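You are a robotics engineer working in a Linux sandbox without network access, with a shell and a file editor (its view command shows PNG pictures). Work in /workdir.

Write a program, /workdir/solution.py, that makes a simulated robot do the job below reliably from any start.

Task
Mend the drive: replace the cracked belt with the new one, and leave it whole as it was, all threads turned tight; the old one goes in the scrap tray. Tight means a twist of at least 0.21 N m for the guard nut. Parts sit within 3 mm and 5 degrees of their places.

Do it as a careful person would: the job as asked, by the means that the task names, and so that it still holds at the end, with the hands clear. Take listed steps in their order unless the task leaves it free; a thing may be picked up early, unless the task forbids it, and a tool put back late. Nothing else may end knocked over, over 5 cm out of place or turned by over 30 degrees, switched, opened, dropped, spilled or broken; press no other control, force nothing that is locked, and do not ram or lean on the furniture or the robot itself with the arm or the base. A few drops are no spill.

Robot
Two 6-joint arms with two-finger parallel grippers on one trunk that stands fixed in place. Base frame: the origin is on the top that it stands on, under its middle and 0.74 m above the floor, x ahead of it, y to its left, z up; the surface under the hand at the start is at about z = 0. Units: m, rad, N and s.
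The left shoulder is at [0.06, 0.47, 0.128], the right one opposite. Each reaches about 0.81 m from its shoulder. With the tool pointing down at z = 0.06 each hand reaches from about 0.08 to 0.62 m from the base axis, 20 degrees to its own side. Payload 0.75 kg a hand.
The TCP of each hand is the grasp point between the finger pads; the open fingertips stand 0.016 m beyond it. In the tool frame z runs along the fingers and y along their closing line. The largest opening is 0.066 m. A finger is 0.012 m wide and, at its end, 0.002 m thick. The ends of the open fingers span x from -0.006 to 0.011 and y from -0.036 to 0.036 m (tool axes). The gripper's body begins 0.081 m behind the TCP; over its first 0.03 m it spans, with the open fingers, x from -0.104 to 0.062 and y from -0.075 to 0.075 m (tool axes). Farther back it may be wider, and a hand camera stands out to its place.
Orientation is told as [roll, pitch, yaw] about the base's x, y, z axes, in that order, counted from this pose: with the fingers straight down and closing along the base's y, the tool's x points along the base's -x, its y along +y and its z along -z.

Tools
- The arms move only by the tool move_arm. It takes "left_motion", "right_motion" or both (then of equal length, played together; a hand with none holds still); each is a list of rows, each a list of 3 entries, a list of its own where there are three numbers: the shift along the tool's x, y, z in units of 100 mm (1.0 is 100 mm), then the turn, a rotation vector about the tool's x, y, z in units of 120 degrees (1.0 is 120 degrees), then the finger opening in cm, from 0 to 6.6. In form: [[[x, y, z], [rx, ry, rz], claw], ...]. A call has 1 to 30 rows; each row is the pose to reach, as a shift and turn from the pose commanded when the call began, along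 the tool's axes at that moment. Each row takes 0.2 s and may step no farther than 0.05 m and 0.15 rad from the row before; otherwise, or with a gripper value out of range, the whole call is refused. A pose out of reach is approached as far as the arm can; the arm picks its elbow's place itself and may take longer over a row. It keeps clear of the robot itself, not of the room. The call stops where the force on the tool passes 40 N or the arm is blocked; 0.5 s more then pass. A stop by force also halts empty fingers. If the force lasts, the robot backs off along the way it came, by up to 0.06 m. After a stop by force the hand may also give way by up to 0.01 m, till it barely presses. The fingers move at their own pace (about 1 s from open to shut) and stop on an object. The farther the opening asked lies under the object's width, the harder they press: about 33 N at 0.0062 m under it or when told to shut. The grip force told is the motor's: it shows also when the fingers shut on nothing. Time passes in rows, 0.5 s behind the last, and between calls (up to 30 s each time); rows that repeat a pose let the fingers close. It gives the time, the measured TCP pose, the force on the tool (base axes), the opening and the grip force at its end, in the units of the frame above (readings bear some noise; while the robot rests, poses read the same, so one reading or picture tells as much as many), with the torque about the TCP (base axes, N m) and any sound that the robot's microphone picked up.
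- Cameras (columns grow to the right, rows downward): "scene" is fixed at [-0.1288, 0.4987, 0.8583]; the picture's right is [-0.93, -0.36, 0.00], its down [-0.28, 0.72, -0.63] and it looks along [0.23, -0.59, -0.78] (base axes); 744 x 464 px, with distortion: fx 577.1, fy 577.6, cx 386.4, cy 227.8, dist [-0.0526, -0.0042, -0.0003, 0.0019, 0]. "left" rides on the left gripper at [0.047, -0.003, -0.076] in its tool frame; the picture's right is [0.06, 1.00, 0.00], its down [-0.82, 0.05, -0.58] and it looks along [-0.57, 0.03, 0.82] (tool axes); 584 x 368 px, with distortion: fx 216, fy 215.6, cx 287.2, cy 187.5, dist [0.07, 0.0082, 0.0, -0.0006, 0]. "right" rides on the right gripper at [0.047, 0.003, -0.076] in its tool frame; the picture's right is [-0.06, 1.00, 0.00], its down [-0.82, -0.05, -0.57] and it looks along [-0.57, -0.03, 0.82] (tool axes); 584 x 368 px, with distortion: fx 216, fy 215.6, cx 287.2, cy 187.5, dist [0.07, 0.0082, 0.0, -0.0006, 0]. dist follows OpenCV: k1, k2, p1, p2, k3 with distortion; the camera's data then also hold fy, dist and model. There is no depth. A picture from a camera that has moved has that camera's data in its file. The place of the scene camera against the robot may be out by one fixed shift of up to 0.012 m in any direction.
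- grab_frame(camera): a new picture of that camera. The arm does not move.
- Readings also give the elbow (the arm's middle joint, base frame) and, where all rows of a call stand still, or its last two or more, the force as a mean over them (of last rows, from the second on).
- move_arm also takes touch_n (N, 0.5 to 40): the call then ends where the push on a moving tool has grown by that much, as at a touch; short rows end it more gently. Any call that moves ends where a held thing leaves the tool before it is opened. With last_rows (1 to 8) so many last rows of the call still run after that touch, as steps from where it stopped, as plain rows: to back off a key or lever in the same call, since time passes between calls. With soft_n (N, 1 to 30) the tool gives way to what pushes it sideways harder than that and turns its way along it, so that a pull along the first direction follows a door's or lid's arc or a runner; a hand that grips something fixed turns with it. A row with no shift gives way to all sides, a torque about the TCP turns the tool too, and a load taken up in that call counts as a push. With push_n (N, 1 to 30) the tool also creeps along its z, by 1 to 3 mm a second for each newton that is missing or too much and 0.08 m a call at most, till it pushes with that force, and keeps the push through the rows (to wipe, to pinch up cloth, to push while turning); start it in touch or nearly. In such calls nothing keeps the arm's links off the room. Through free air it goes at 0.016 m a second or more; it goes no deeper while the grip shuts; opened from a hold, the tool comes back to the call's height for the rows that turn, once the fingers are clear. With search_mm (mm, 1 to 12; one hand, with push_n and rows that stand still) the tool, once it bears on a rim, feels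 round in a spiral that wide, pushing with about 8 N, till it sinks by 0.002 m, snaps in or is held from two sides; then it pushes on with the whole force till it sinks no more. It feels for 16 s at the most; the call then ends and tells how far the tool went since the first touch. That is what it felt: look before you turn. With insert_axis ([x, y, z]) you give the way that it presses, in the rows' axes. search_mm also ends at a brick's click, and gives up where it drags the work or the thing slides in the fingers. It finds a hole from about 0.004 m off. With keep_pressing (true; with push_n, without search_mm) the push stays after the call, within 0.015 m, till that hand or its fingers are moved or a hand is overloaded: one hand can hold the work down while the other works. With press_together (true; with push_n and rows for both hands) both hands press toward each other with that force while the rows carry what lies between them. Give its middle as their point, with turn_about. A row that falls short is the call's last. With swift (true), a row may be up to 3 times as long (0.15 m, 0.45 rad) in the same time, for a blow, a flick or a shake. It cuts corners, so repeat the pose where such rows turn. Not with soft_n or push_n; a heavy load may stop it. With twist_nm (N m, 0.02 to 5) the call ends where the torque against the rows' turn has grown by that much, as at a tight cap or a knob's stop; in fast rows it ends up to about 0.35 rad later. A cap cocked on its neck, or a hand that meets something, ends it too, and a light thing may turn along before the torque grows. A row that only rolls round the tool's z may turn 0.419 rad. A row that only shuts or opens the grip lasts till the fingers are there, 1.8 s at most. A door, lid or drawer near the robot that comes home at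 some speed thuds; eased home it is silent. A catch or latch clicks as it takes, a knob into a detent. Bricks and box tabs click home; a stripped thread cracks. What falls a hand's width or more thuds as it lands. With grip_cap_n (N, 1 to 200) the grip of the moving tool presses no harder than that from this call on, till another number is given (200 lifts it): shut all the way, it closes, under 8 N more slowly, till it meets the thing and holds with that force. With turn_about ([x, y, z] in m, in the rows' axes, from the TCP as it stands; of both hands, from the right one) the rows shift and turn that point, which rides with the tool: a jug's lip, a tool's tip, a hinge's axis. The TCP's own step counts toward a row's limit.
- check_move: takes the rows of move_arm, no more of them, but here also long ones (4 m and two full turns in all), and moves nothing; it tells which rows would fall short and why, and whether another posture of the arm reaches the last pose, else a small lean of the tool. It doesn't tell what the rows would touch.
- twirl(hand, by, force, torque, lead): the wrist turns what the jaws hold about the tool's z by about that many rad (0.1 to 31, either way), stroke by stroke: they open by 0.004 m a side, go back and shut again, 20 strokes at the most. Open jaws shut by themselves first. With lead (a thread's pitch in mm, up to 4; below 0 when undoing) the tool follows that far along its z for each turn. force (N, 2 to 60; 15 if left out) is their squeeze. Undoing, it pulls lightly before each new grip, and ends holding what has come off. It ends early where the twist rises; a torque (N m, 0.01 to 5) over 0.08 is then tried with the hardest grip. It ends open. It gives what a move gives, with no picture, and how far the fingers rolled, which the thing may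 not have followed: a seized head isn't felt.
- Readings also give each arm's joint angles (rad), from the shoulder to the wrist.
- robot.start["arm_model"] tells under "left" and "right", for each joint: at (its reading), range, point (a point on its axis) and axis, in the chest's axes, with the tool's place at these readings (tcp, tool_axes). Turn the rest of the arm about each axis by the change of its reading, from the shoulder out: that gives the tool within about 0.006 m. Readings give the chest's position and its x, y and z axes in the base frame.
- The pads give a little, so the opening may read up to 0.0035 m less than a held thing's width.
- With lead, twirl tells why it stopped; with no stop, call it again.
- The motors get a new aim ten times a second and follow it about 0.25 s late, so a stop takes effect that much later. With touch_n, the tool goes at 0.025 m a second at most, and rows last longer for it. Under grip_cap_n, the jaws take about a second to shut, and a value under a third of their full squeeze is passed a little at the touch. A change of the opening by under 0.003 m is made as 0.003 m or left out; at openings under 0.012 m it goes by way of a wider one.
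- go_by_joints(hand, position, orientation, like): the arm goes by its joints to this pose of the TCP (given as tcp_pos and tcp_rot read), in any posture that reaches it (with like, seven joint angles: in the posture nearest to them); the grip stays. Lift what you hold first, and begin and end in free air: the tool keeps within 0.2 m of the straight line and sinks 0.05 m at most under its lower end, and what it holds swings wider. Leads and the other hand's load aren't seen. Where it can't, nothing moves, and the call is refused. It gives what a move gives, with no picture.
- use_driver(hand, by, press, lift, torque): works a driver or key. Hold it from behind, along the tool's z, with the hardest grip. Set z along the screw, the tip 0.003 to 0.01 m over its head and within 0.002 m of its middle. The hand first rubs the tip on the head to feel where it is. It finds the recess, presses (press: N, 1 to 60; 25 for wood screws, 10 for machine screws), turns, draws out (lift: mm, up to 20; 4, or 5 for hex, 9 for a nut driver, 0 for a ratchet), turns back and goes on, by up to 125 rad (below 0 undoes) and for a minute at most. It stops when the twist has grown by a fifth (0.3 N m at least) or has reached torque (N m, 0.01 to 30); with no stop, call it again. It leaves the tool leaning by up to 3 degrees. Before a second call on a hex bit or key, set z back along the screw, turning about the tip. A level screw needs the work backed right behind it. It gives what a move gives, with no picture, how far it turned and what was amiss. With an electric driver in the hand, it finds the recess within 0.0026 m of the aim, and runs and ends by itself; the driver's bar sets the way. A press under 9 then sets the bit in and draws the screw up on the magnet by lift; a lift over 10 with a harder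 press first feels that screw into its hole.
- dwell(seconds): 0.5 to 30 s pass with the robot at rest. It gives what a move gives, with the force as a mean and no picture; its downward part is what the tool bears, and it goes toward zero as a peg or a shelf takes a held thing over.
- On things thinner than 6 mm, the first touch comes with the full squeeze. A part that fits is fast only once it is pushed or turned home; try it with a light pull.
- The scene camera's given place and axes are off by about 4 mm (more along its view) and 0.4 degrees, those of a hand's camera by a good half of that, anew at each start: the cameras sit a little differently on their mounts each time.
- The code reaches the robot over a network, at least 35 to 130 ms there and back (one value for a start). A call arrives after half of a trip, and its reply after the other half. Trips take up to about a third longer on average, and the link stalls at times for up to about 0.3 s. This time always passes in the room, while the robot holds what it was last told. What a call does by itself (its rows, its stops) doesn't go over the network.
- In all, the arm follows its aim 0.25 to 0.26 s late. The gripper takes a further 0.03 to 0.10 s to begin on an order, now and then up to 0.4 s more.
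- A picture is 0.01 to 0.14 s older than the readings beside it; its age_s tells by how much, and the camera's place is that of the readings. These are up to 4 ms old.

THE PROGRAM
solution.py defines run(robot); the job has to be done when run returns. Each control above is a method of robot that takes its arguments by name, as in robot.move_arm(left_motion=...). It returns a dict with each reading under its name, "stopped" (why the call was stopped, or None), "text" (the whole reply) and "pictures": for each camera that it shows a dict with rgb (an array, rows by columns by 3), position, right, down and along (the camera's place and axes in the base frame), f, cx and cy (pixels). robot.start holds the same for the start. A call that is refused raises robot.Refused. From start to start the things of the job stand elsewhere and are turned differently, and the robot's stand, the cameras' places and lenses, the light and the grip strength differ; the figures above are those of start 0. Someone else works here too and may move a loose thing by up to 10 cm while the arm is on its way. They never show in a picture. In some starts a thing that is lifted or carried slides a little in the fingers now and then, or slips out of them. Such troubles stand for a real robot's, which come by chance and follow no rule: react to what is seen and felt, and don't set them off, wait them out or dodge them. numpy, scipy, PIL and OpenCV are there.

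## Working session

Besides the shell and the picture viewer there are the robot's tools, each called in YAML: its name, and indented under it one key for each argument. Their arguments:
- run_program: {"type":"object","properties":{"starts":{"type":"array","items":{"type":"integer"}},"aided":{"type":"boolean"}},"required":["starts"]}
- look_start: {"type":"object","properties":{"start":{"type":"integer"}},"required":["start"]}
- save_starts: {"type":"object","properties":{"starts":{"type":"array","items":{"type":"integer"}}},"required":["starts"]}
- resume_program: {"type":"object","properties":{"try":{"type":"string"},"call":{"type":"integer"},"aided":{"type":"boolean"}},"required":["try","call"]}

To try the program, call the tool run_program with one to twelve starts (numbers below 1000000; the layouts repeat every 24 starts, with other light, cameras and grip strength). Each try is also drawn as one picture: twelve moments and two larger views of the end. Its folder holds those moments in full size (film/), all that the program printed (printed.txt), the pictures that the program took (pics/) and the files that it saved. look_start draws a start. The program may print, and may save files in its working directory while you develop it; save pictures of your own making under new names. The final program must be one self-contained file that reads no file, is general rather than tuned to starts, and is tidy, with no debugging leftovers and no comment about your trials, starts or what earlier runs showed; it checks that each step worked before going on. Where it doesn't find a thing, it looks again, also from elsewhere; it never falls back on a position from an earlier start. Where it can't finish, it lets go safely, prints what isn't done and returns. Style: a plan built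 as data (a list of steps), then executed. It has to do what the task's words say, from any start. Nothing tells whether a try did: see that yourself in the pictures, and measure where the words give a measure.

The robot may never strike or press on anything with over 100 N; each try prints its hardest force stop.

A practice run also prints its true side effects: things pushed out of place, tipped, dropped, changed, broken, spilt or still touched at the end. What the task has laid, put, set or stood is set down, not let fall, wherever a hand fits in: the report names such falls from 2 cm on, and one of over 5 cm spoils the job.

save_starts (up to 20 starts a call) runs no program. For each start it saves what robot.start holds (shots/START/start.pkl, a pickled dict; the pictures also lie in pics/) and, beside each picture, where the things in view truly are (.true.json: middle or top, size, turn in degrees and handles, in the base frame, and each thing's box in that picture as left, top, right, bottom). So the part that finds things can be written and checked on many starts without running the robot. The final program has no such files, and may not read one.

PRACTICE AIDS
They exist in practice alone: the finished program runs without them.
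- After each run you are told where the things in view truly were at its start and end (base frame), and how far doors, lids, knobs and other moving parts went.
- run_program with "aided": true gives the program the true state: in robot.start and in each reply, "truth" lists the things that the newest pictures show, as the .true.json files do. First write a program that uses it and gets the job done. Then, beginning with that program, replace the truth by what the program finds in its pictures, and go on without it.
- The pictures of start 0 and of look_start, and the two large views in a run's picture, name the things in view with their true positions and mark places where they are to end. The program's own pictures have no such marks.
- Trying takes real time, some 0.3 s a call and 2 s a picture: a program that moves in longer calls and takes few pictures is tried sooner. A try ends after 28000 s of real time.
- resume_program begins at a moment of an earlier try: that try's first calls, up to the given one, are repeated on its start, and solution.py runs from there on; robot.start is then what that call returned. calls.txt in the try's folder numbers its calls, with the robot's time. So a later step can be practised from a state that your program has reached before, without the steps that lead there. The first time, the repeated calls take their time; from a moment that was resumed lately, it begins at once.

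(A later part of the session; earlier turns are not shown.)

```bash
            raise Trouble(f"something is in the way of the {arm.load.name}")
        self.let_go(arm, parent, place()[2, 3], spread(2, 0, 0, 2))

    def park(self, arm):
        part, reserved = arm.load, []
        if self.guard.parent is self.drive:
            facing = min(Guard.grips, key=lambda grip: strain(arm, self.guard.pose() @ grip))
            reserved = [(GUARD, self.parking(arm, self.guard, facing))]
        spot = self.parking(arm, part, part.grip, reserved)
        self.set_down(arm, lambda: spot)

    def insert(self, arm, rest=0.0):
        """Lower the load onto its pin or pins till it is at rest over its place; returns the tool's pose there."""
        part = arm.load
        turn = self.easiest([(turn, arm, [self.tool_for(arm, spun(part.home(), turn))], 0) for turn in part.turns],
                            [part], part.claw)

        def goal(height):
            return self.tool_for(arm, spun(part.home(), turn) @ flat(*shift, height))

        shift = NUDGES[0]
        self.travel(arm, goal(part.entry + 25 * MM))
        for shift in NUDGES:
            self.check_load(arm)
            self.go(arm, goal(part.entry + 4 * MM), pace=7 * MM)
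            arm.trim(goal(part.entry + 4 * MM), 0.5 * MM, 0.6 * MM)
            self.check_load(arm)
            arm.trim(goal(part.entry + 4 * MM), 0.5 * MM, 0.6 * MM)
            self.sink(arm, goal(rest), 5 * MM)
            self.check_load(arm)
            off = part.off_home()
            if off[2] < rest + 2.5 * MM and (tilt(part.pose()) < 1.5 * DEG or len(part.turns) > 1):
                return goal(rest)
            arm.relax()
            self.go(arm, raised(arm.pose(), part.entry + 10 * MM - off[2]), pace=5 * MM)
        raise Trouble(f"the {part.name} does not go into its place")

    def leave_at_home(self, arm):
        """Let go of a fitted part and check that it sits in its place."""
        part = arm.load
        self.let_go(arm, part.owner, part.place[2, 3], spread(1, 1.5, 1, 0.5))
        off = part.off_home()
        if length(off[:2]) > 2.5 * MM or off[2] > 1.8 * MM or tilt(part.pose()) > 2 * DEG:
            raise Trouble(f"the {part.name} does not sit in its place")
        part.mount()

    # ---- the steps

    def survey(self):
        """Find the drive, the tray and the new belt, learn both arms' errors from them, and map the table."""
        views = []

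        def record(arm):
            views.append((arm, arm.picture()))
            arm.find_mount([picture for other, picture in views if other is arm])
            views[-1][1].camera = arm.eye()
            return views[-1][1]

        def view(arm, towards, reach, z, swing):
            return np.array([arm.polar(towards)[0], reach, z, 0, 0, swing * DEG])

        def draw_map():
            for arm, picture in views:
                picture.camera = arm.pose(joints=picture.joints) @ arm.mount
            self.map_table([picture for _, picture in views])

        for arm in self.arms:
            self.hop(arm, REST - [0, 0, 0, 0, 0, 60 * DEG * np.sign(arm.shoulder[1])])
            record(arm)
        for arm in chain(self.arms, self.sweep()):
            if self.drive.is_placed():
                break
            if not views[2:] or arm is not views[-1][0] and len(views) == 3:
                self.hop(arm, view(arm, TABLE_MIDDLE, *HIGH_VIEWS[0]))
            self.spot_drive(arm, record(arm))
        if not self.drive.is_placed():
            raise Trouble("the drive is nowhere to be seen")
        self.near, self.far = sorted(self.arms, key=lambda arm: arm.stretch(self.drive.pose()))
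        for arm in (self.near, self.far):
            for k, details in enumerate(HIGH_VIEWS):
                self.hop(arm, view(arm, self.drive.pose(), *details))
                picture = record(arm)
                if self.look(arm, rough=[self.drive, self.guard][:2 * (k == 0)], picture=picture):
                    for part in (self.tray, self.new_belt):
                        if not part.is_placed():
                            self.spot(arm, picture, part, 0, length(CELLS - arm.pose()[:2, 3]) < 0.3)
            self.hop(arm, view(arm, self.drive.pose(), *HIGH_VIEWS[0]))
        draw_map()
        for arm in (self.far, self.near):
            for details in LOW_VIEWS:
                self.travel(arm, arm.cartesian([view(arm, self.drive.pose(), *details)])[0])
                picture = record(arm)
                self.look(arm, picture=picture)
                for part in (self.tray, self.new_belt):
                    if not part.is_placed():
                        self.spot(arm, picture, part, 0, length(CELLS - arm.pose()[:2, 3]) < 0.3)
        self.find(self.tray)
        self.find(self.new_belt)
        draw_map()

    def unscrew(self, nut):
        arm = self.near
        if nut.parent is self.drive:
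            arm, grip, turn = self.reach_for(nut, [arm])
            for _ in range(3):
                self.spin(arm, nut, -(THREAD + np.pi) * (1 - nut.off_home()[2] / FREE_NUT) - np.pi)
                arm.roll([(arm.roll_room().mean(), 0, nut.claw)])
                nut.put(self.drive, raised(nut.place, FREE_NUT), spread(0.3, 3, 0.5, 0))
                self.confirm(arm, nut)
                if nut.off_home()[2] > FREE_NUT - 0.8 * MM:
                    break
            else:
                self.open_and_rise(arm, nut)
                raise Trouble(f"the {nut.name} does not come loose")
            turn = heading(arm.pose()) - heading(nut.pose() @ grip)
            arm.trim(spun(nut.pose() @ grip, turn), 1 * MM, 1 * MM)
            self.close_on(arm, nut, grip, turn)
            self.lift(arm)
        self.park(self.take(nut, self.arms))

    def spin(self, arm, nut, angle, **options):
        """Turn a nut by about an angle, stroke by stroke; ends with open fingers, or early where it is stopped."""
        shut, clear = nut.width - 9 * MM, nut.width + 9 * MM
        room = arm.roll_room()[::int(np.sign(angle))]
        stroke = room[1] - room[0]
        arm.roll([(room[0], 0, nut.claw)])
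        for left in range(int(np.ceil(angle / stroke)), 0, -1):
            advance = stroke / (2 * np.pi) * PITCH
            arm.roll([(0, 0, shut), (stroke, advance, shut)], **options)
            stopped = arm.stopped
            arm.roll([(0, 0, clear)] + [(-stroke, 0, clear)] * (left > 1 and not stopped))
            if stopped:
                return False
        return True

    def remove_guard(self):
        self.park(self.take(self.guard, self.arms))

    def inspect_pulleys(self):
        """Find out which way round the pulleys sit."""
        arm = self.near
        for reach, z, swing in ((0.28, 0.18, 0), (0.36, 0.17, 0), (0.3, 0.2, 30)):
            self.travel(arm, arm.cartesian([[arm.polar(self.drive.pose())[0], reach, z, 0, 0, swing * DEG]])[0])
            picture = arm.picture()
            for yaw in (0, np.pi):
                self.wheels.put(self.drive, flat(yaw=yaw), np.zeros(6))
                if self.look(arm, *self.flanges, picture=picture):
                    return
        raise Trouble("the pulleys are not where they should be")

    def remove_flange(self, flange):
        self.park(self.take(flange, self.arms))

    def scrap(self, belt):
        self.find(self.tray)

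        def places():
            return [self.tray.pose() @ flat(0, 0, 8 * MM, yaw * DEG) @ flat(*-BELT.middle[:2]) for yaw in (0, 180)]

        def easier(grip):
            return min(range(2), key=lambda k: min(strain(arm, places()[k] @ grip) for arm in self.arms))

        arm = self.take(belt, self.arms, lambda grip: [places()[easier(grip)] @ grip])
        way_round = easier(belt.grip)
        self.set_down(arm, lambda: places()[way_round], self.tray, 55 * MM)

    def fit_belt(self, belt):
        arm = self.take(belt, self.arms, lambda grip: [belt.home() @ grip] * 2)
        small, radius = (value * MM for value in PULLEYS["small"])
        tip = flat(small + radius - 5 * MM)

        def goal(x, z, pitch, yaw=0.0):
            """The tool's pose with the belt's small end moved by x and z, pitched there and swung on its pulley."""
            T = tip @ pose((x, shift, z), rot([0, pitch, 0])) @ inv(tip)
            return self.tool_for(arm, belt.home() @ spun(T, yaw, np.array([small, 0, 0])))

        shift = 0
        self.travel(arm, goal(0, belt.entry + 22 * MM, 0))
        for shift in np.array([0, 0, 1.5, -1.5, 0]) * MM:
            self.check_load(arm)
            above = (8 * MM, belt.entry + 4 * MM, 7 * DEG)
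            self.go(arm, goal(*above), pace=7 * MM)
            for _ in range(2):
                arm.trim(goal(*above), 0.6 * MM, 2.5 * MM, 3 * MM)
                self.check_load(arm)
            arm.glide(goal(8 * MM, 7 * MM, 7 * DEG), pace=2 * MM, wound=1)
            arm.glide(goal(-3 * MM, 7 * MM, 7 * DEG), pace=2 * MM, wound=1)
            arm.move([arm.polar(goal(-3 * MM, z * MM, pitch * DEG)) for z, pitch in ((6, 5), (4, 3), (1, 1.5))], pace=1.5 * MM, wound=1)
            for swing in (0, 2, 3.5):
                height = self.sink(arm, goal(-2 * MM, 0, 0), 5 * MM)
                if height < 3 * MM:
                    break
                aim = arm.pose(joints=arm.joints + arm.owed)[2, 3] - goal(0, 0, 0)[2, 3]
                arm.move([arm.polar(goal(-2 * MM, aim, 0, yaw * (swing + 1.5) * DEG)) for yaw in (0.3, 0.6, 1, 0.6, 0.2, -0.2, -0.6, -1, -0.6, -0.3, 0)], pace=0.6 * MM, wound=1)
            self.check_load(arm)
            if belt.off_home()[2] < 3 * MM and tilt(belt.pose()) < 2.5 * DEG:
                return self.leave_at_home(arm)
            arm.relax()
            self.go(arm, raised(arm.pose(), belt.entry + 12 * MM - belt.off_home()[2]), pace=5 * MM)
        raise Trouble("the new belt does not go over the pulleys")

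    def fit_flange(self, flange):
        arm = self.take(flange, self.arms, lambda grip: [])
        arm.heard = ""
        self.sink(arm, self.insert(arm), 16 * MM, lambda: "snap" in arm.heard)
        if "snap" not in arm.heard:
            arm.send([(np.zeros(6), 0)] * 6, push_n=30)
        if "snap" not in arm.heard:
            raise Trouble(f"the {flange.name} does not snap home")
        self.leave_at_home(arm)

    def fit_guard(self):
        arm = self.take(self.guard, self.arms, lambda grip: [self.guard.home() @ grip])
        self.insert(arm)
        self.leave_at_home(arm)

    def screw_on(self, nut):
        if nut.parent is not self.drive:
            arm = self.take(nut, [self.near])
            self.insert(arm, FREE_NUT)
            arm.relax()
            nut.put(self.drive, raised(nut.place, FREE_NUT), spread(0.3, 1, 0.5, 0))
            self.open_and_rise(arm, nut)
        arm, grip, turn = self.reach_for(nut, [self.near])
        self.spin(arm, nut, THREAD * nut.off_home()[2] / FREE_NUT - 2.5 * np.pi)
        for _ in range(4):
            self.spin(arm, nut, 3 * np.pi, twist_nm=0.12, rate=0.25)
            twist = self.tighten(arm, nut)
            if twist > TIGHT + 0.02:
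                break
        arm.roll([(arm.roll_room().mean(), 0, nut.claw)])
        self.open_and_rise(arm, nut)
        nut.put(self.drive, nut.place, spread(0.3, 3, 0.5, 0))
        self.confirm(arm, nut)
        if twist <= TIGHT + 0.02 or nut.off_home()[2] > 1.2 * MM:
            raise Trouble(f"the {nut.name} is not tight")
        nut.mount()

    def tighten(self, arm, nut):
        """Turn a nut on in small steps till it resists enough; returns the twist that it has taken."""
        def twist():
            return arm.torque @ arm.pose()[:3, 2]

        arm.roll([(arm.roll_room().mean() - 50 * DEG, 0, nut.width + 9 * MM)])
        idle = []
        for _ in range(4):
            arm.roll([(5 * DEG, 0, arm.claw)] * 2)
            idle.append(-twist())
        arm.set_claw(0)
        twists = [0, 0]
        for _ in range(14):
            arm.roll([(5 * DEG, 0, 0)] * 2)
            twists.append(-twist() - np.mean(idle))
            if np.mean(twists[-2:]) > TIGHT + 0.07:
                break
        arm.roll([(-2 * DEG, 0, 0), (-2 * DEG, 0, nut.width + 9 * MM)])
        return np.convolve(twists, [0.5, 0.5]).max()

    def clear_hands(self):
        for arm in self.arms:
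            self.travel(arm, arm.cartesian([REST])[0])

    # ---- when a step fails

    def recover(self):
        """Take note of a part that has left the fingers, and get the hands off the work."""
        for arm in self.arms:
            if arm.load and arm.gap < 0.4 * arm.load.width:
                arm.load.lose()
                arm.load = None
                arm.set_claw(40 * MM)


PLAN = [("look over the table", Job.survey),
        ("take off the first nut", Job.unscrew, "first nut"),
        ("take off the second nut", Job.unscrew, "second nut"),
        ("take off the guard", Job.remove_guard),
        ("look at the pulleys", Job.inspect_pulleys),
        ("take off the large flange", Job.remove_flange, "large flange"),
        ("take off the small flange", Job.remove_flange, "small flange"),
        ("put the cracked belt in the scrap tray", Job.scrap, "cracked belt"),
        ("fit the new belt", Job.fit_belt, "new belt"),
        ("press on the large flange", Job.fit_flange, "large flange"),
        ("press on the small flange", Job.fit_flange, "small flange"),
        ("put on the guard", Job.fit_guard),
        ("screw the first nut tight", Job.screw_on, "first nut"),
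        ("screw the second nut tight", Job.screw_on, "second nut"),
        ("take the hands away", Job.clear_hands)]


def carry_out(job, steps):
    """Do the steps in order, each up to four times; returns those that are not done."""
    for number, (title, action, *names) in enumerate(steps):
        for _ in range(4):
            try:
                action(job, *map(job.named, names))
                break
            except Trouble as trouble:
                print(f"{title}: {trouble}")
                job.recover()
        else:
            return steps[number:]
    return []


def run(robot):
    job = Job(robot)
    undone = carry_out(job, PLAN)
    if undone:
        print("Not done: " + "; ".join(step[0] for step in undone))
E
python3 - <<'E'
p='/workdir/src/a_geometry.py'; s=open(p).read()
s=s.replace('import cv2\n','from itertools import chain, product\n\nimport cv2\n'); open(p,'w').write(s)
p='/workdir/src/d_arm.py'; s=open(p).read()
s=s.replace('''        self.stopped, self.text = reply["stopped"], reply["text"]
''','''        self.stopped = reply["stopped"]
        self.heard += " ".join(line for line in reply["text"].splitlines() if "heard" in line)
''').replace("self.shoulder, self.load = self.kinematics.points[1], None","self.shoulder, self.load, self.heard = self.kinematics.points[1], None, \"\"")
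open(p,'w').write(s)
E
grep -h -A1 -B1 "snap" runs/015_start0/printed.txt | cut -c1-250 | head; python3 - <<'E'
import pickle
L=pickle.load(open('/workdir/runs/016_start0/log.pkl','rb'))
print(L[60][2]['text']); print([ (k, l[2]['left_torque'][2]) for k,l in enumerate(L) if l[0]=='move_arm'][30:75])
E
```

```text
   TRUTH [('large pulley flange', [0.123, 0.151, 0.096], -89.0, 1), ('small pulley flange', [0.216, 0.069, 0.009], -90.0, 0)]
   [46 move_arm] heard: snap | stops so far: 1, the hardest at 44 N
down large [-52.6  -0.1  73.5  -0.2  -0.1  -0.1] [-4.   4.3 20. ] [ 0.39 -0.15  0.  ] 0.023 None 374.5
--
   TRUTH [('large pulley flange', [0.121, 0.152, 0.095], -89.0, 1), ('small pulley flange', [0.216, 0.069, 0.009], -90.0, 0)]
   [54 move_arm] heard: snap | stops so far: 1, the hardest at 44 N
down large [-52.6  -0.1  73.3  -0.2   0.1  -0. ] [-3.   8.  24.8] [ 0.44 -0.09  0.02] 0.023 None 384.4
--
   TRUTH [('large pulley flange', [0.12, 0.151, 0.095], -89.0, 1), ('small pulley flange', [0.216, 0.069, 0.009], -90.0, 0)]
   [67 move_arm] heard: snap | stops so far: 1, the hardest at 44 N
clock: 60.3
left_tcp_pos: [0.1175, 0.2091, 0.1281]
left_tcp_rot: [0.0, 0.002, -2.231]
left_wrist_force: [-2.3, 0.2, -3.5]
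left_torque: [-0.01, -0.2, 0.37]
left_finger_gap: 0.0283
left_gripper_force: 33.0
left_joint angles: [1.354, -0.239, 0.0, 2.171, -0.002, 1.213, -0.878]
left_elbow: [0.0571, 0.483, 0.4342]
right_tcp_pos: [0.196, -0.3067, 0.2798]
right_tcp_rot: [0.005, 0.005, -0.002]
right_wrist_force: [0.8, 0.5, 0.5]
right_torque: [-0.01, -0.01, -0.02]
right_finger_gap: 0.0659
right_gripper_force: 0.0
right_joint angles: [0.867, -0.468, 0.0, 1.848, 0.009, 1.761, 0.869]
right_elbow: [0.0073, -0.5319, 0.423]
left joints allow a turn about the tool's z of: [2.094, -3.84]
chest position: [0.0001, 0.0, 0.128]
chest axes: [[1.0, 0.0, 0.0], [0.0, 1.0, 0.0], [0.0, 0.0, 1.0]]
[(39, 0.07), (40, 0.04), (41, 0.06), (42, 0.08), (44, 0.0), (45, 0.07), (46, 0.12), (47, 0.14), (48, 0.09), (49, 0.16), (51, 0.23), (52, 0.3), (53, 0.34), (54, 0.41), (55, 0.29), (56, 0.35), (58, 0.41), (59, 0.42), (60, 0.37), (61, 0.36), (62, 0.43), (63, 0.5), (65, 0.4), (66, 0.43), (67, 0.49), (68, 0.54), (69, 0.3), (70, 0.4), (72, 0.44), (73, 0.48), (74, 0.4), (75, 0.48), (76, 0.5), (77, 0.45), (79, 0.54), (80, 0.44), (81, 0.51), (82, 0.46), (83, 0.44), (84, 0.39), (86, 0.44), (87, 0.4), (88, 0.28)]
```

```bash
cd /workdir && ls -la . src dev && wc -l src/*.py && cat src/a_geometry.py src/b_picture.py
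```

```text
.:
total 84
drwxr-xr-x 10 agent agent  4096 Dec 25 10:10 .
drwxr-xr-x 22 root  root   4096 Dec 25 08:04 ..
drwxr-xr-x  2 agent agent  4096 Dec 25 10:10 __pycache__
drwxr-xr-x  2 agent agent  4096 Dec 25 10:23 dev
drwxr-xr-x  2 agent agent  4096 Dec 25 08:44 pics
drwxr-xr-x 31 agent agent  4096 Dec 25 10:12 runs
drwxr-xr-x 26 agent agent  4096 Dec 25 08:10 shots
-rw-r--r--  1 agent agent 41111 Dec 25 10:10 solution.py
drwxr-xr-x  2 agent agent  4096 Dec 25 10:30 src
drwxr-xr-x  2 agent agent  4096 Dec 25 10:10 src_v0
drwxr-xr-x  3 agent agent  4096 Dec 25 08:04 start0

dev:
total 224
drwxr-xr-x  2 agent agent  4096 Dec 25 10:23 .
drwxr-xr-x 10 agent agent  4096 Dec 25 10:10 ..
-rw-r--r--  1 agent agent   619 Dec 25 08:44 an1.py
-rw-r--r--  1 agent agent   834 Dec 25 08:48 an2.py
-rw-r--r--  1 agent agent   896 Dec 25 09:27 an3.py
-rw-r--r--  1 agent agent  1325 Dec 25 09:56 an4.py
-rw-r--r--  1 agent agent  2216 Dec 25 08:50 devlib.py
-rw-r--r--  1 agent agent  8906 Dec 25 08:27 edge0.py
-rw-r--r--  1 agent agent  3499 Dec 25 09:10 explore.py
-rw-r--r--  1 agent agent   981 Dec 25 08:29 kin0.py
-rw-r--r--  1 agent agent  2135 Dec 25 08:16 lib0.py
-rw-r--r--  1 agent agent   537 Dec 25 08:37 m1.py
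-rw-r--r--  1 agent agent   945 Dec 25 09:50 m10.py
-rw-r--r--  1 agent agent  1093 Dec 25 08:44 m2.py
-rw-r--r--  1 agent agent   681 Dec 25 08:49 m3.py
-rw-r--r--  1 agent agent  1040 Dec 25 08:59 m4.py
-rw-r--r--  1 agent agent  2278 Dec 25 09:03 m5.py
-rw-r--r--  1 agent agent  1501 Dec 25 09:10 m6.py
-rw-r--r--  1 agent agent  1099 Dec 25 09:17 m7.py
-rw-r--r--  1 agent agent  1068 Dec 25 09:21 m8.py
-rw-r--r--  1 agent agent  3681 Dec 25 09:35 m9.py
-rw-r--r--  1 agent agent  1550 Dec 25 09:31 maps.py
-rwxr-xr-x  1 agent agent   218 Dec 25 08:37 mk.sh
-rwxr-xr-x  1 agent agent  1025 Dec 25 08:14 mont.py
-rw-r--r--  1 agent agent 38966 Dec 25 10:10 old_solution.py
-rw-r--r--  1 agent agent   770 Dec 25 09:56 plot.py
-rwxr-xr-x  1 agent agent   158 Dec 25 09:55 pp.sh
-rw-r--r--  1 agent agent   818 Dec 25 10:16 replay.py
-rw-r--r--  1 agent agent  1137 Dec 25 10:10 survey0.py
-rw-r--r--  1 agent agent  1080 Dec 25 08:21 t1.py
-rw-r--r--  1 agent agent  1800 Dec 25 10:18 t10.py
-rw-r--r--  1 agent agent  1074 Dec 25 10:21 t11.py
-rw-r--r--  1 agent agent  1180 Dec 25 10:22 t12.py
-rw-r--r--  1 agent agent  1482 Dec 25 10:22 t13.py
-rw-r--r--  1 agent agent  1570 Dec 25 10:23 t14.py
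-rw-r--r--  1 agent agent  1311 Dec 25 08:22 t2.py
-rw-r--r--  1 agent agent  3749 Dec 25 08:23 t3.py
-rw-r--r--  1 agent agent  4019 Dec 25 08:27 t4.py
-rw-r--r--  1 agent agent   724 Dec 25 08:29 t5.py
-rw-r--r--  1 agent agent  3100 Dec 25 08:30 t6.py
-rw-r--r--  1 agent agent  1228 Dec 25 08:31 t7.py
-rw-r--r--  1 agent agent  1043 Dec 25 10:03 t8.py
-rw-r--r--  1 agent agent   545 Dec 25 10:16 t9.py
-rw-r--r--  1 agent agent  1139 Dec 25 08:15 top.py
-rw-r--r--  1 agent agent  2670 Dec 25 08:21 vis0.py

src:
total 92
drwxr-xr-x  2 agent agent  4096 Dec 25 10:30 .
drwxr-xr-x 10 agent agent  4096 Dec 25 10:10 ..
-rw-r--r--  1 agent agent  2420 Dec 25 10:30 a_geometry.py
-rw-r--r--  1 agent agent 12417 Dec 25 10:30 b_picture.py
-rw-r--r--  1 agent agent  5411 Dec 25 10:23 c_belief.py
-rw-r--r--  1 agent agent 13851 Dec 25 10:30 d_arm.py
-rw-r--r--  1 agent agent  3996 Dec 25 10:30 e_models.py
-rw-r--r--  1 agent agent  3774 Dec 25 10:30 f_sight.py
-rw-r--r--  1 agent agent  7114 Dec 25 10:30 g_bench.py
-rw-r--r--  1 agent agent 24181 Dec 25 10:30 h_job.py
   99 src/a_geometry.py
  225 src/b_picture.py
  119 src/c_belief.py
  250 src/d_arm.py
   94 src/e_models.py
   74 src/f_sight.py
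  124 src/g_bench.py
  525 src/h_job.py
 1510 total
"""Replace the cracked belt of the drive and put the drive together again.

The arms read their own pose badly, so the program keeps one Kalman estimate of the arms' reading
errors and of the places of all parts, and corrects it by fitting the parts' outlines to the pictures.
Units are m, rad and N; poses are 4 x 4 matrices.
"""
from itertools import chain, product

import cv2
import numpy as np
from scipy import ndimage
from scipy.linalg import block_diag
from scipy.spatial import ConvexHull
from scipy.spatial.transform import Rotation

MM = 0.001
DEG = np.pi / 180


class Trouble(Exception):
    """A step did not work."""


# ---------------------------------------------------------------- geometry

DOWN = np.diag([-1.0, 1.0, -1.0])


def pose(position=(0, 0, 0), rotation=np.eye(3)):
    T = np.eye(4)
    T[:3, :3], T[:3, 3] = rotation, position
    return T


def rot(vector):
    return cv2.Rodrigues(np.asarray(vector, float))[0]


def flat(x=0.0, y=0.0, z=0.0, yaw=0.0):
    """The pose of a level thing."""
    return pose((x, y, z), rot([0, 0, yaw]))


def grip_at(x=0.0, y=0.0, z=0.0, yaw=0.0):
    """The pose of a tool that points straight down; its camera looks towards yaw."""
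    return pose((x, y, z), rot([0, 0, yaw]) @ DOWN)


def inv(T):
    return pose(-T[:3, :3].T @ T[:3, 3], T[:3, :3].T)


def apply(T, points):
    return np.asarray(points) @ T[:3, :3].T + T[:3, 3]


def nudge(six):
    """The pose made of a shift and a rotation vector."""
    return pose(six[:3], rot(six[3:]))


def offset(A, B=np.eye(4)):
    """The shift and rotation vector that lead from pose B to pose A, in the outer axes."""
    return np.r_[A[:3, 3] - B[:3, 3], Rotation.from_matrix(A[:3, :3] @ B[:3, :3].T).as_rotvec()]


def raised(T, height):
    return flat(z=height) @ T


def spun(T, angle, centre=None):
    """A pose turned about the vertical through centre, or through itself."""
    centre = T[:3, 3] if centre is None else centre
    return flat(*centre, angle) @ flat(*-centre) @ T


def heading(T):
    return np.arctan2(T[1, 0], T[0, 0])


def tilt(T):
    return np.arccos(min(1.0, abs(T[2, 2])))


def wrap(angle, period=2 * np.pi):
    return (angle + period / 2) % period - period / 2


def length(v):
    return np.linalg.norm(v, axis=-1)


def unit(v):
    return v / np.maximum(length(v), 1e-12)[..., None]


def ramp(x, low, high):
    return np.clip((x - low) / (high - low), 0, 1)


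# ---------------------------------------------------------------- pictures

YELLOW, DARK, LIGHT, METAL, RED, GREEN = range(6)


def paints(colour):
    """How much white-balanced colours look like each paint, from 0 to 1."""
    r, g, b = colour[..., 0], colour[..., 1], colour[..., 2]
    top = np.maximum(np.maximum(r, g), b) + 0.02
    spread = top - 0.02 - np.minimum(np.minimum(r, g), b)
    yellow = ramp((np.minimum(r, g) - b) / top, 0.2, 0.42) * ramp(top, 0.33, 0.5)
    red = ramp((r - np.maximum(g, b)) / top, 0.25, 0.45) * ramp(top, 0.1, 0.2)
    green = ramp((g - np.maximum(r, b)) / top, 0.15, 0.33) * ramp(top, 0.1, 0.2)
    blue = ramp((b - r) / top, 0.2, 0.4) * ramp(top, 0.15, 0.3)
    black = ramp(top, 0.58, 0.42) * ramp(spread, 0.4, 0.25) * (1 - red)
    light = ramp((r + g + b) / 3, 0.3, 0.5) * ramp(spread / top, 0.45, 0.25)
    return np.stack([yellow, np.maximum(np.maximum(blue, black), green), light, light, red, green], -1)


class Picture:
    """A white-balanced picture with its lens, its camera's pose and the pixels that the fingers hide."""

    def __init__(self, data):
        self.rgb = np.asarray(data["rgb"])
        self.height, self.width = self.rgb.shape[:2]
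        u, _, v = np.linalg.svd(np.transpose([data["right"], data["down"], data["along"]]))
        self.camera = pose(data["position"], u @ v)
        self.lens = np.array([[data["f"], 0, data["cx"]], [0, data.get("fy", data["f"]), data["cy"]], [0, 0, 1]])
        self.distortion = np.array(data.get("dist", [0] * 5), float)
        image = cv2.GaussianBlur(self.rgb.astype(np.float32), (0, 0), 0.6)
        pixels = image.reshape(-1, 3)[::7]
        floor = pixels.min(1)
        self.image = image / np.median(pixels[floor >= np.percentile(floor, 88)], 0)
        self.hidden = np.zeros((self.height, self.width), np.float32)

    def project(self, points, camera=None):
        local = apply(inv(self.camera if camera is None else camera), points)
        depth = np.maximum(local[..., 2], 1e-4)
        x, y = local[..., 0] / depth, local[..., 1] / depth
        r = np.minimum(x * x + y * y, 3.0)
        k1, k2, p1, p2, k3 = self.distortion
        gain = 1 + r * (k1 + r * (k2 + r * k3))
        bent = np.stack([x * gain + 2 * p1 * x * y + p2 * (r + 2 * x * x),
                         y * gain + p1 * (r + 2 * y * y) + 2 * p2 * x * y], -1)
        return bent * self.lens.diagonal()[:2] + self.lens[:2, 2]

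    def rays(self, pixels):
        pixels = np.asarray(pixels, float).reshape(-1, 1, 2)
        xy = cv2.undistortPointsIter(pixels, self.lens, self.distortion, None, None, (3, 20, 1e-7))[:, 0]
        return unit(np.c_[xy, np.ones(len(xy))] @ self.camera[:3, :3].T)

    def on_plane(self, pixels, z):
        rays = self.rays(pixels)
        return self.camera[:3, 3] + rays * (z - self.camera[2, 3]) / rays[:, 2:]

    def sample(self, pixels, image=None, outside=0):
        pixels = pixels.astype(np.float32)
        return cv2.remap(self.image if image is None else image, pixels[..., 0], pixels[..., 1],
                         cv2.INTER_CUBIC if image is None else cv2.INTER_LINEAR, borderValue=outside)

    def shows(self, pixels):
        return self.sample(pixels.reshape(-1, 1, 2), self.hidden, 1).reshape(pixels.shape[:-1]) < 0.01

    def slopes(self, points, normals):
        """Pixels along the normals for each small shift and turn of the points, in the camera's axes."""
        local, origin = apply(inv(self.camera), points), np.eye(4)
        moved = self.project(local + 1e-5 * np.eye(3)[:, None], origin) - self.project(local, origin)
        by_shift = (moved * normals).sum(-1).T / 1e-5
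        return np.c_[by_shift, np.cross(local, by_shift)]

    def find_edges(self, pixels, normals, paint, reach):
        """How far along each normal the paint really ends (sought within reach), and how clearly."""
        reach = np.broadcast_to(reach, len(pixels))[:, None]
        span = np.arange(-np.ceil(reach.max()) - 3, np.ceil(reach.max()) + 3.1, 0.5)
        lines = pixels[:, None] + span[:, None] * normals[:, None]
        colour, row = self.sample(lines), np.arange(len(pixels))
        painted = paints(colour)[row, :, paint]
        inside, outside = painted[:, 2:-10], painted[:, 10:-2] * (paint != METAL)[:, None]
        shown = self.sample(lines, self.hidden, 1) < 0.5
        contrast = length(colour[:, 7:-5] - colour[:, 5:-7])
        away = np.abs(span[6:-6]) / reach
        score = np.minimum(contrast, 0.3) * inside * (1 - outside) * (1 - 0.4 * away ** 2)
        score += 0.05 * contrast * (inside > 0.5) * (outside < 0.5)
        score *= shown[:, 2:-10] * shown[:, 10:-2] * (away <= 1)
        best = score.argmax(1) + 6
        change = unit(colour[row, best + 4] - colour[row, best - 4])
        steep = np.maximum(((colour[:, 2:] - colour[:, :-2]) * change[:, None]).sum(-1), 0)
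        for _ in range(2):
            near = np.clip(best[:, None] + np.arange(-3, 4), 1, len(span) - 2)
            peak = np.take_along_axis(steep, near - 1, 1)
            best = near[row, peak.argmax(1)]
        peak = np.maximum(peak - 0.5 * peak.max(1, keepdims=True), 0)
        return (peak * span[near]).sum(1) / (peak.sum(1) + 1e-9), ramp(score.max(1), 0.02, 0.08)

    def best_shift(self, pixels, normals, paint, reach):
        """The shift in pixels that lays a whole outline best on the picture."""
        pad = reach + 12
        painted = np.where(self.hidden[..., None] > 0, np.nan, paints(self.image))
        painted = np.pad(painted, ((pad, pad), (pad, pad), (0, 0)), constant_values=np.nan)
        du, dv = np.meshgrid(*[np.arange(-reach, reach + 1, 2)] * 2)
        few = slice(None, None, 1 + len(pixels) // 250)

        def paint_at(distance):
            u, v = ((pixels + distance * normals)[few].round().astype(int) + pad).T
            return painted[v[:, None, None] + dv, u[:, None, None] + du, paint[few, None, None]]

        score = sum(np.nan_to_num(paint_at(-d) - paint_at(d), nan=0.2).mean(0) for d in (3, 7)) / 2
        best = (score - 0.1 * (du ** 2 + dv ** 2) / reach ** 2).argmax()
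        return np.array([du.flat[best], dv.flat[best]])


# ---------------------------------------------------------------- shapes

def box(x, y, z, paint, bevel=0.0, traced=True):
    """A solid between pairs of limits given in mm. Only the outlines of traced solids are measured."""
    signs = np.array([[a, b, c] for a in (-1, 1) for b in (-1, 1) for c in (-1, 1)])
    middle, half = np.mean([x, y, z], 1), np.abs(np.diff([x, y, z])[:, 0]) / 2
    cuts = bevel * (1 - np.eye(3)) if bevel else np.zeros((1, 3))
    return np.vstack([middle + signs * (half - cut) for cut in cuts]) * MM, paint, traced


def disc(x, radius, z, paint, sides=32, traced=True, y=0.0):
    """An upright cylinder given in mm, or a cone where two radii are given."""
    angle = np.arange(sides) * 2 * np.pi / sides
    radii = np.broadcast_to(radius, 2) * (1 + np.pi ** 2 / (3 * sides ** 2))
    rings = [np.c_[x + r * np.cos(angle), y + r * np.sin(angle), np.full(sides, h)] for r, h in zip(radii, z)]
    return np.vstack(rings) * MM, paint, traced


class Shape:
    """A union of painted convex solids, with sample points along their edges."""

    def __init__(self, solids):
        planes, samples, self.first_plane = [], [], []
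        for corners, paint, traced in solids:
            hull, first = ConvexHull(corners), len(planes)
            twin = (np.abs(hull.equations[:, None] - hull.equations).max(-1) < 1e-6).argmax(1)
            distinct, face = np.unique(twin, return_inverse=True)
            self.first_plane.append(first)
            planes.extend(hull.equations[distinct])
            for i, corner in zip(*np.nonzero(traced & (face[:, None] < face[hull.neighbors]))):
                a, b = corners[np.delete(hull.simplices[i], corner)]
                count = max(1, round(length(b - a) / (2 * MM)))
                faces = first + face[[i, hull.neighbors[i, corner]]]
                samples += [np.r_[a + (b - a) * (k + 0.5) / count, (b - a) / count, faces, paint] for k in range(count)]
        planes, samples = np.array(planes), np.reshape(samples, (-1, 9))
        self.normals, self.distances = planes[:, :3], -planes[:, 3]
        self.points, self.steps = samples[:, :3], samples[:, 3:6]
        self.faces, self.edge_paint = samples[:, 6:8].astype(int), samples[:, 8].astype(int)
        self.solid_paint = np.array([solid[1] for solid in solids])
        corners = np.vstack([solid[0] for solid in solids])
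        self.middle = (corners.min(0) + corners.max(0)) / 2
        self.radius = length(corners - self.middle).max()
        self.probes = np.unique((self.points / (12 * MM)).round(), axis=0, return_index=True)[1]
        self.probes = self.points[self.probes]

    def cast(self, origin, rays):
        """How far each ray goes till it meets the shape, and the paint that it meets."""
        distance, paint = np.full(len(rays), np.inf), np.zeros(len(rays), int)
        near = length(np.cross(rays, self.middle - origin)) < self.radius
        if near.any():
            slope = (rays[near] @ self.normals.T).astype(np.float32)
            slope[np.abs(slope) < 1e-9] = 1e-9
            t = (self.distances - self.normals @ origin).astype(np.float32) / slope
            enter = np.maximum.reduceat(np.where(slope < 0, t, -9), self.first_plane, axis=1)
            leave = np.minimum.reduceat(np.where(slope > 0, t, 9), self.first_plane, axis=1)
            enter = np.where((enter < leave) & (enter > 0), enter, np.inf)
            distance[near], paint[near] = enter.min(1), self.solid_paint[enter.argmin(1)]
        return distance, paint

    def silhouette(self, T, picture):
        """The edge samples on the solids' rims: points, pixels, outward normals, paints, lengths in pixels."""
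        eye = picture.camera[:3, 3]
        facing = self.normals @ apply(inv(T), eye) > self.distances
        points = apply(T, self.points)
        rim = facing[self.faces[:, 0]] != facing[self.faces[:, 1]]
        rim &= (points - eye) @ picture.camera[:3, 2] > 0.02
        points, outward = points[rim], self.normals[self.faces[rim]].sum(1)
        pixels = picture.project(points)
        along = (picture.project(points + 0.05 * self.steps[rim] @ T[:3, :3].T) - pixels) / 0.05
        normals = unit(along[:, ::-1] * [1, -1])
        normals[(normals * (picture.project(points + 1e-4 * outward @ T[:3, :3].T) - pixels)).sum(1) < 0] *= -1
        return points, pixels, normals, self.edge_paint[rim], length(along)


def cast(placed, origin, rays):
    """Distance and paint of what the rays meet first among (shape, pose) pairs, else of the table."""
    distance, paint = np.full(len(rays), np.inf), np.full(len(rays), LIGHT)
    for shape, T in placed:
        d, p = shape.cast(apply(inv(T), origin), rays @ T[:3, :3])
        paint, distance = np.where(d < distance, p, paint), np.minimum(d, distance)
    return distance, paint


def heights(placed, places):
    """How high the placed shapes stand over each (x, y)."""
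    sky = np.array([0, 0, 200.0])
    rays = unit(np.c_[places.reshape(-1, 2), np.zeros(places.size // 2)] - sky)
    return np.maximum(sky[2] + cast(placed, sky, rays)[0] * rays[:, 2], 0).reshape(places.shape[:-1])


class Outline:
    """The samples of the wanted shapes' rims that a picture should show against another paint."""

    def __init__(self, picture, placed, wanted):
        rims = [placed[k][0].silhouette(placed[k][1], picture) for k in wanted]
        self.points, self.pixels, self.normals, self.paint, self.size = (np.concatenate(c) for c in zip(*rims))
        self.owner = np.repeat(wanted, [len(rim[0]) for rim in rims])
        eye = picture.camera[:3, 3]
        if len(self):
            self.keep(picture.shows(self.pixels - 3 * self.normals) & picture.shows(self.pixels + 3 * self.normals))
        if len(self):
            self.keep(cast(placed, eye, unit(self.points - eye))[0] > length(self.points - eye) - 0.6 * MM)
        if len(self):
            beside = np.vstack([self.pixels + k * self.normals for k in (-2, 0.5, 2.5)])
            same = cast(placed, eye, picture.rays(beside))[1].reshape(3, -1) == self.paint
            self.keep(same[0] & ~same[1] & ~same[2])

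    def __len__(self):
        return len(self.owner)

    def keep(self, chosen):
        vars(self).update({name: column[chosen] for name, column in vars(self).items()})
```

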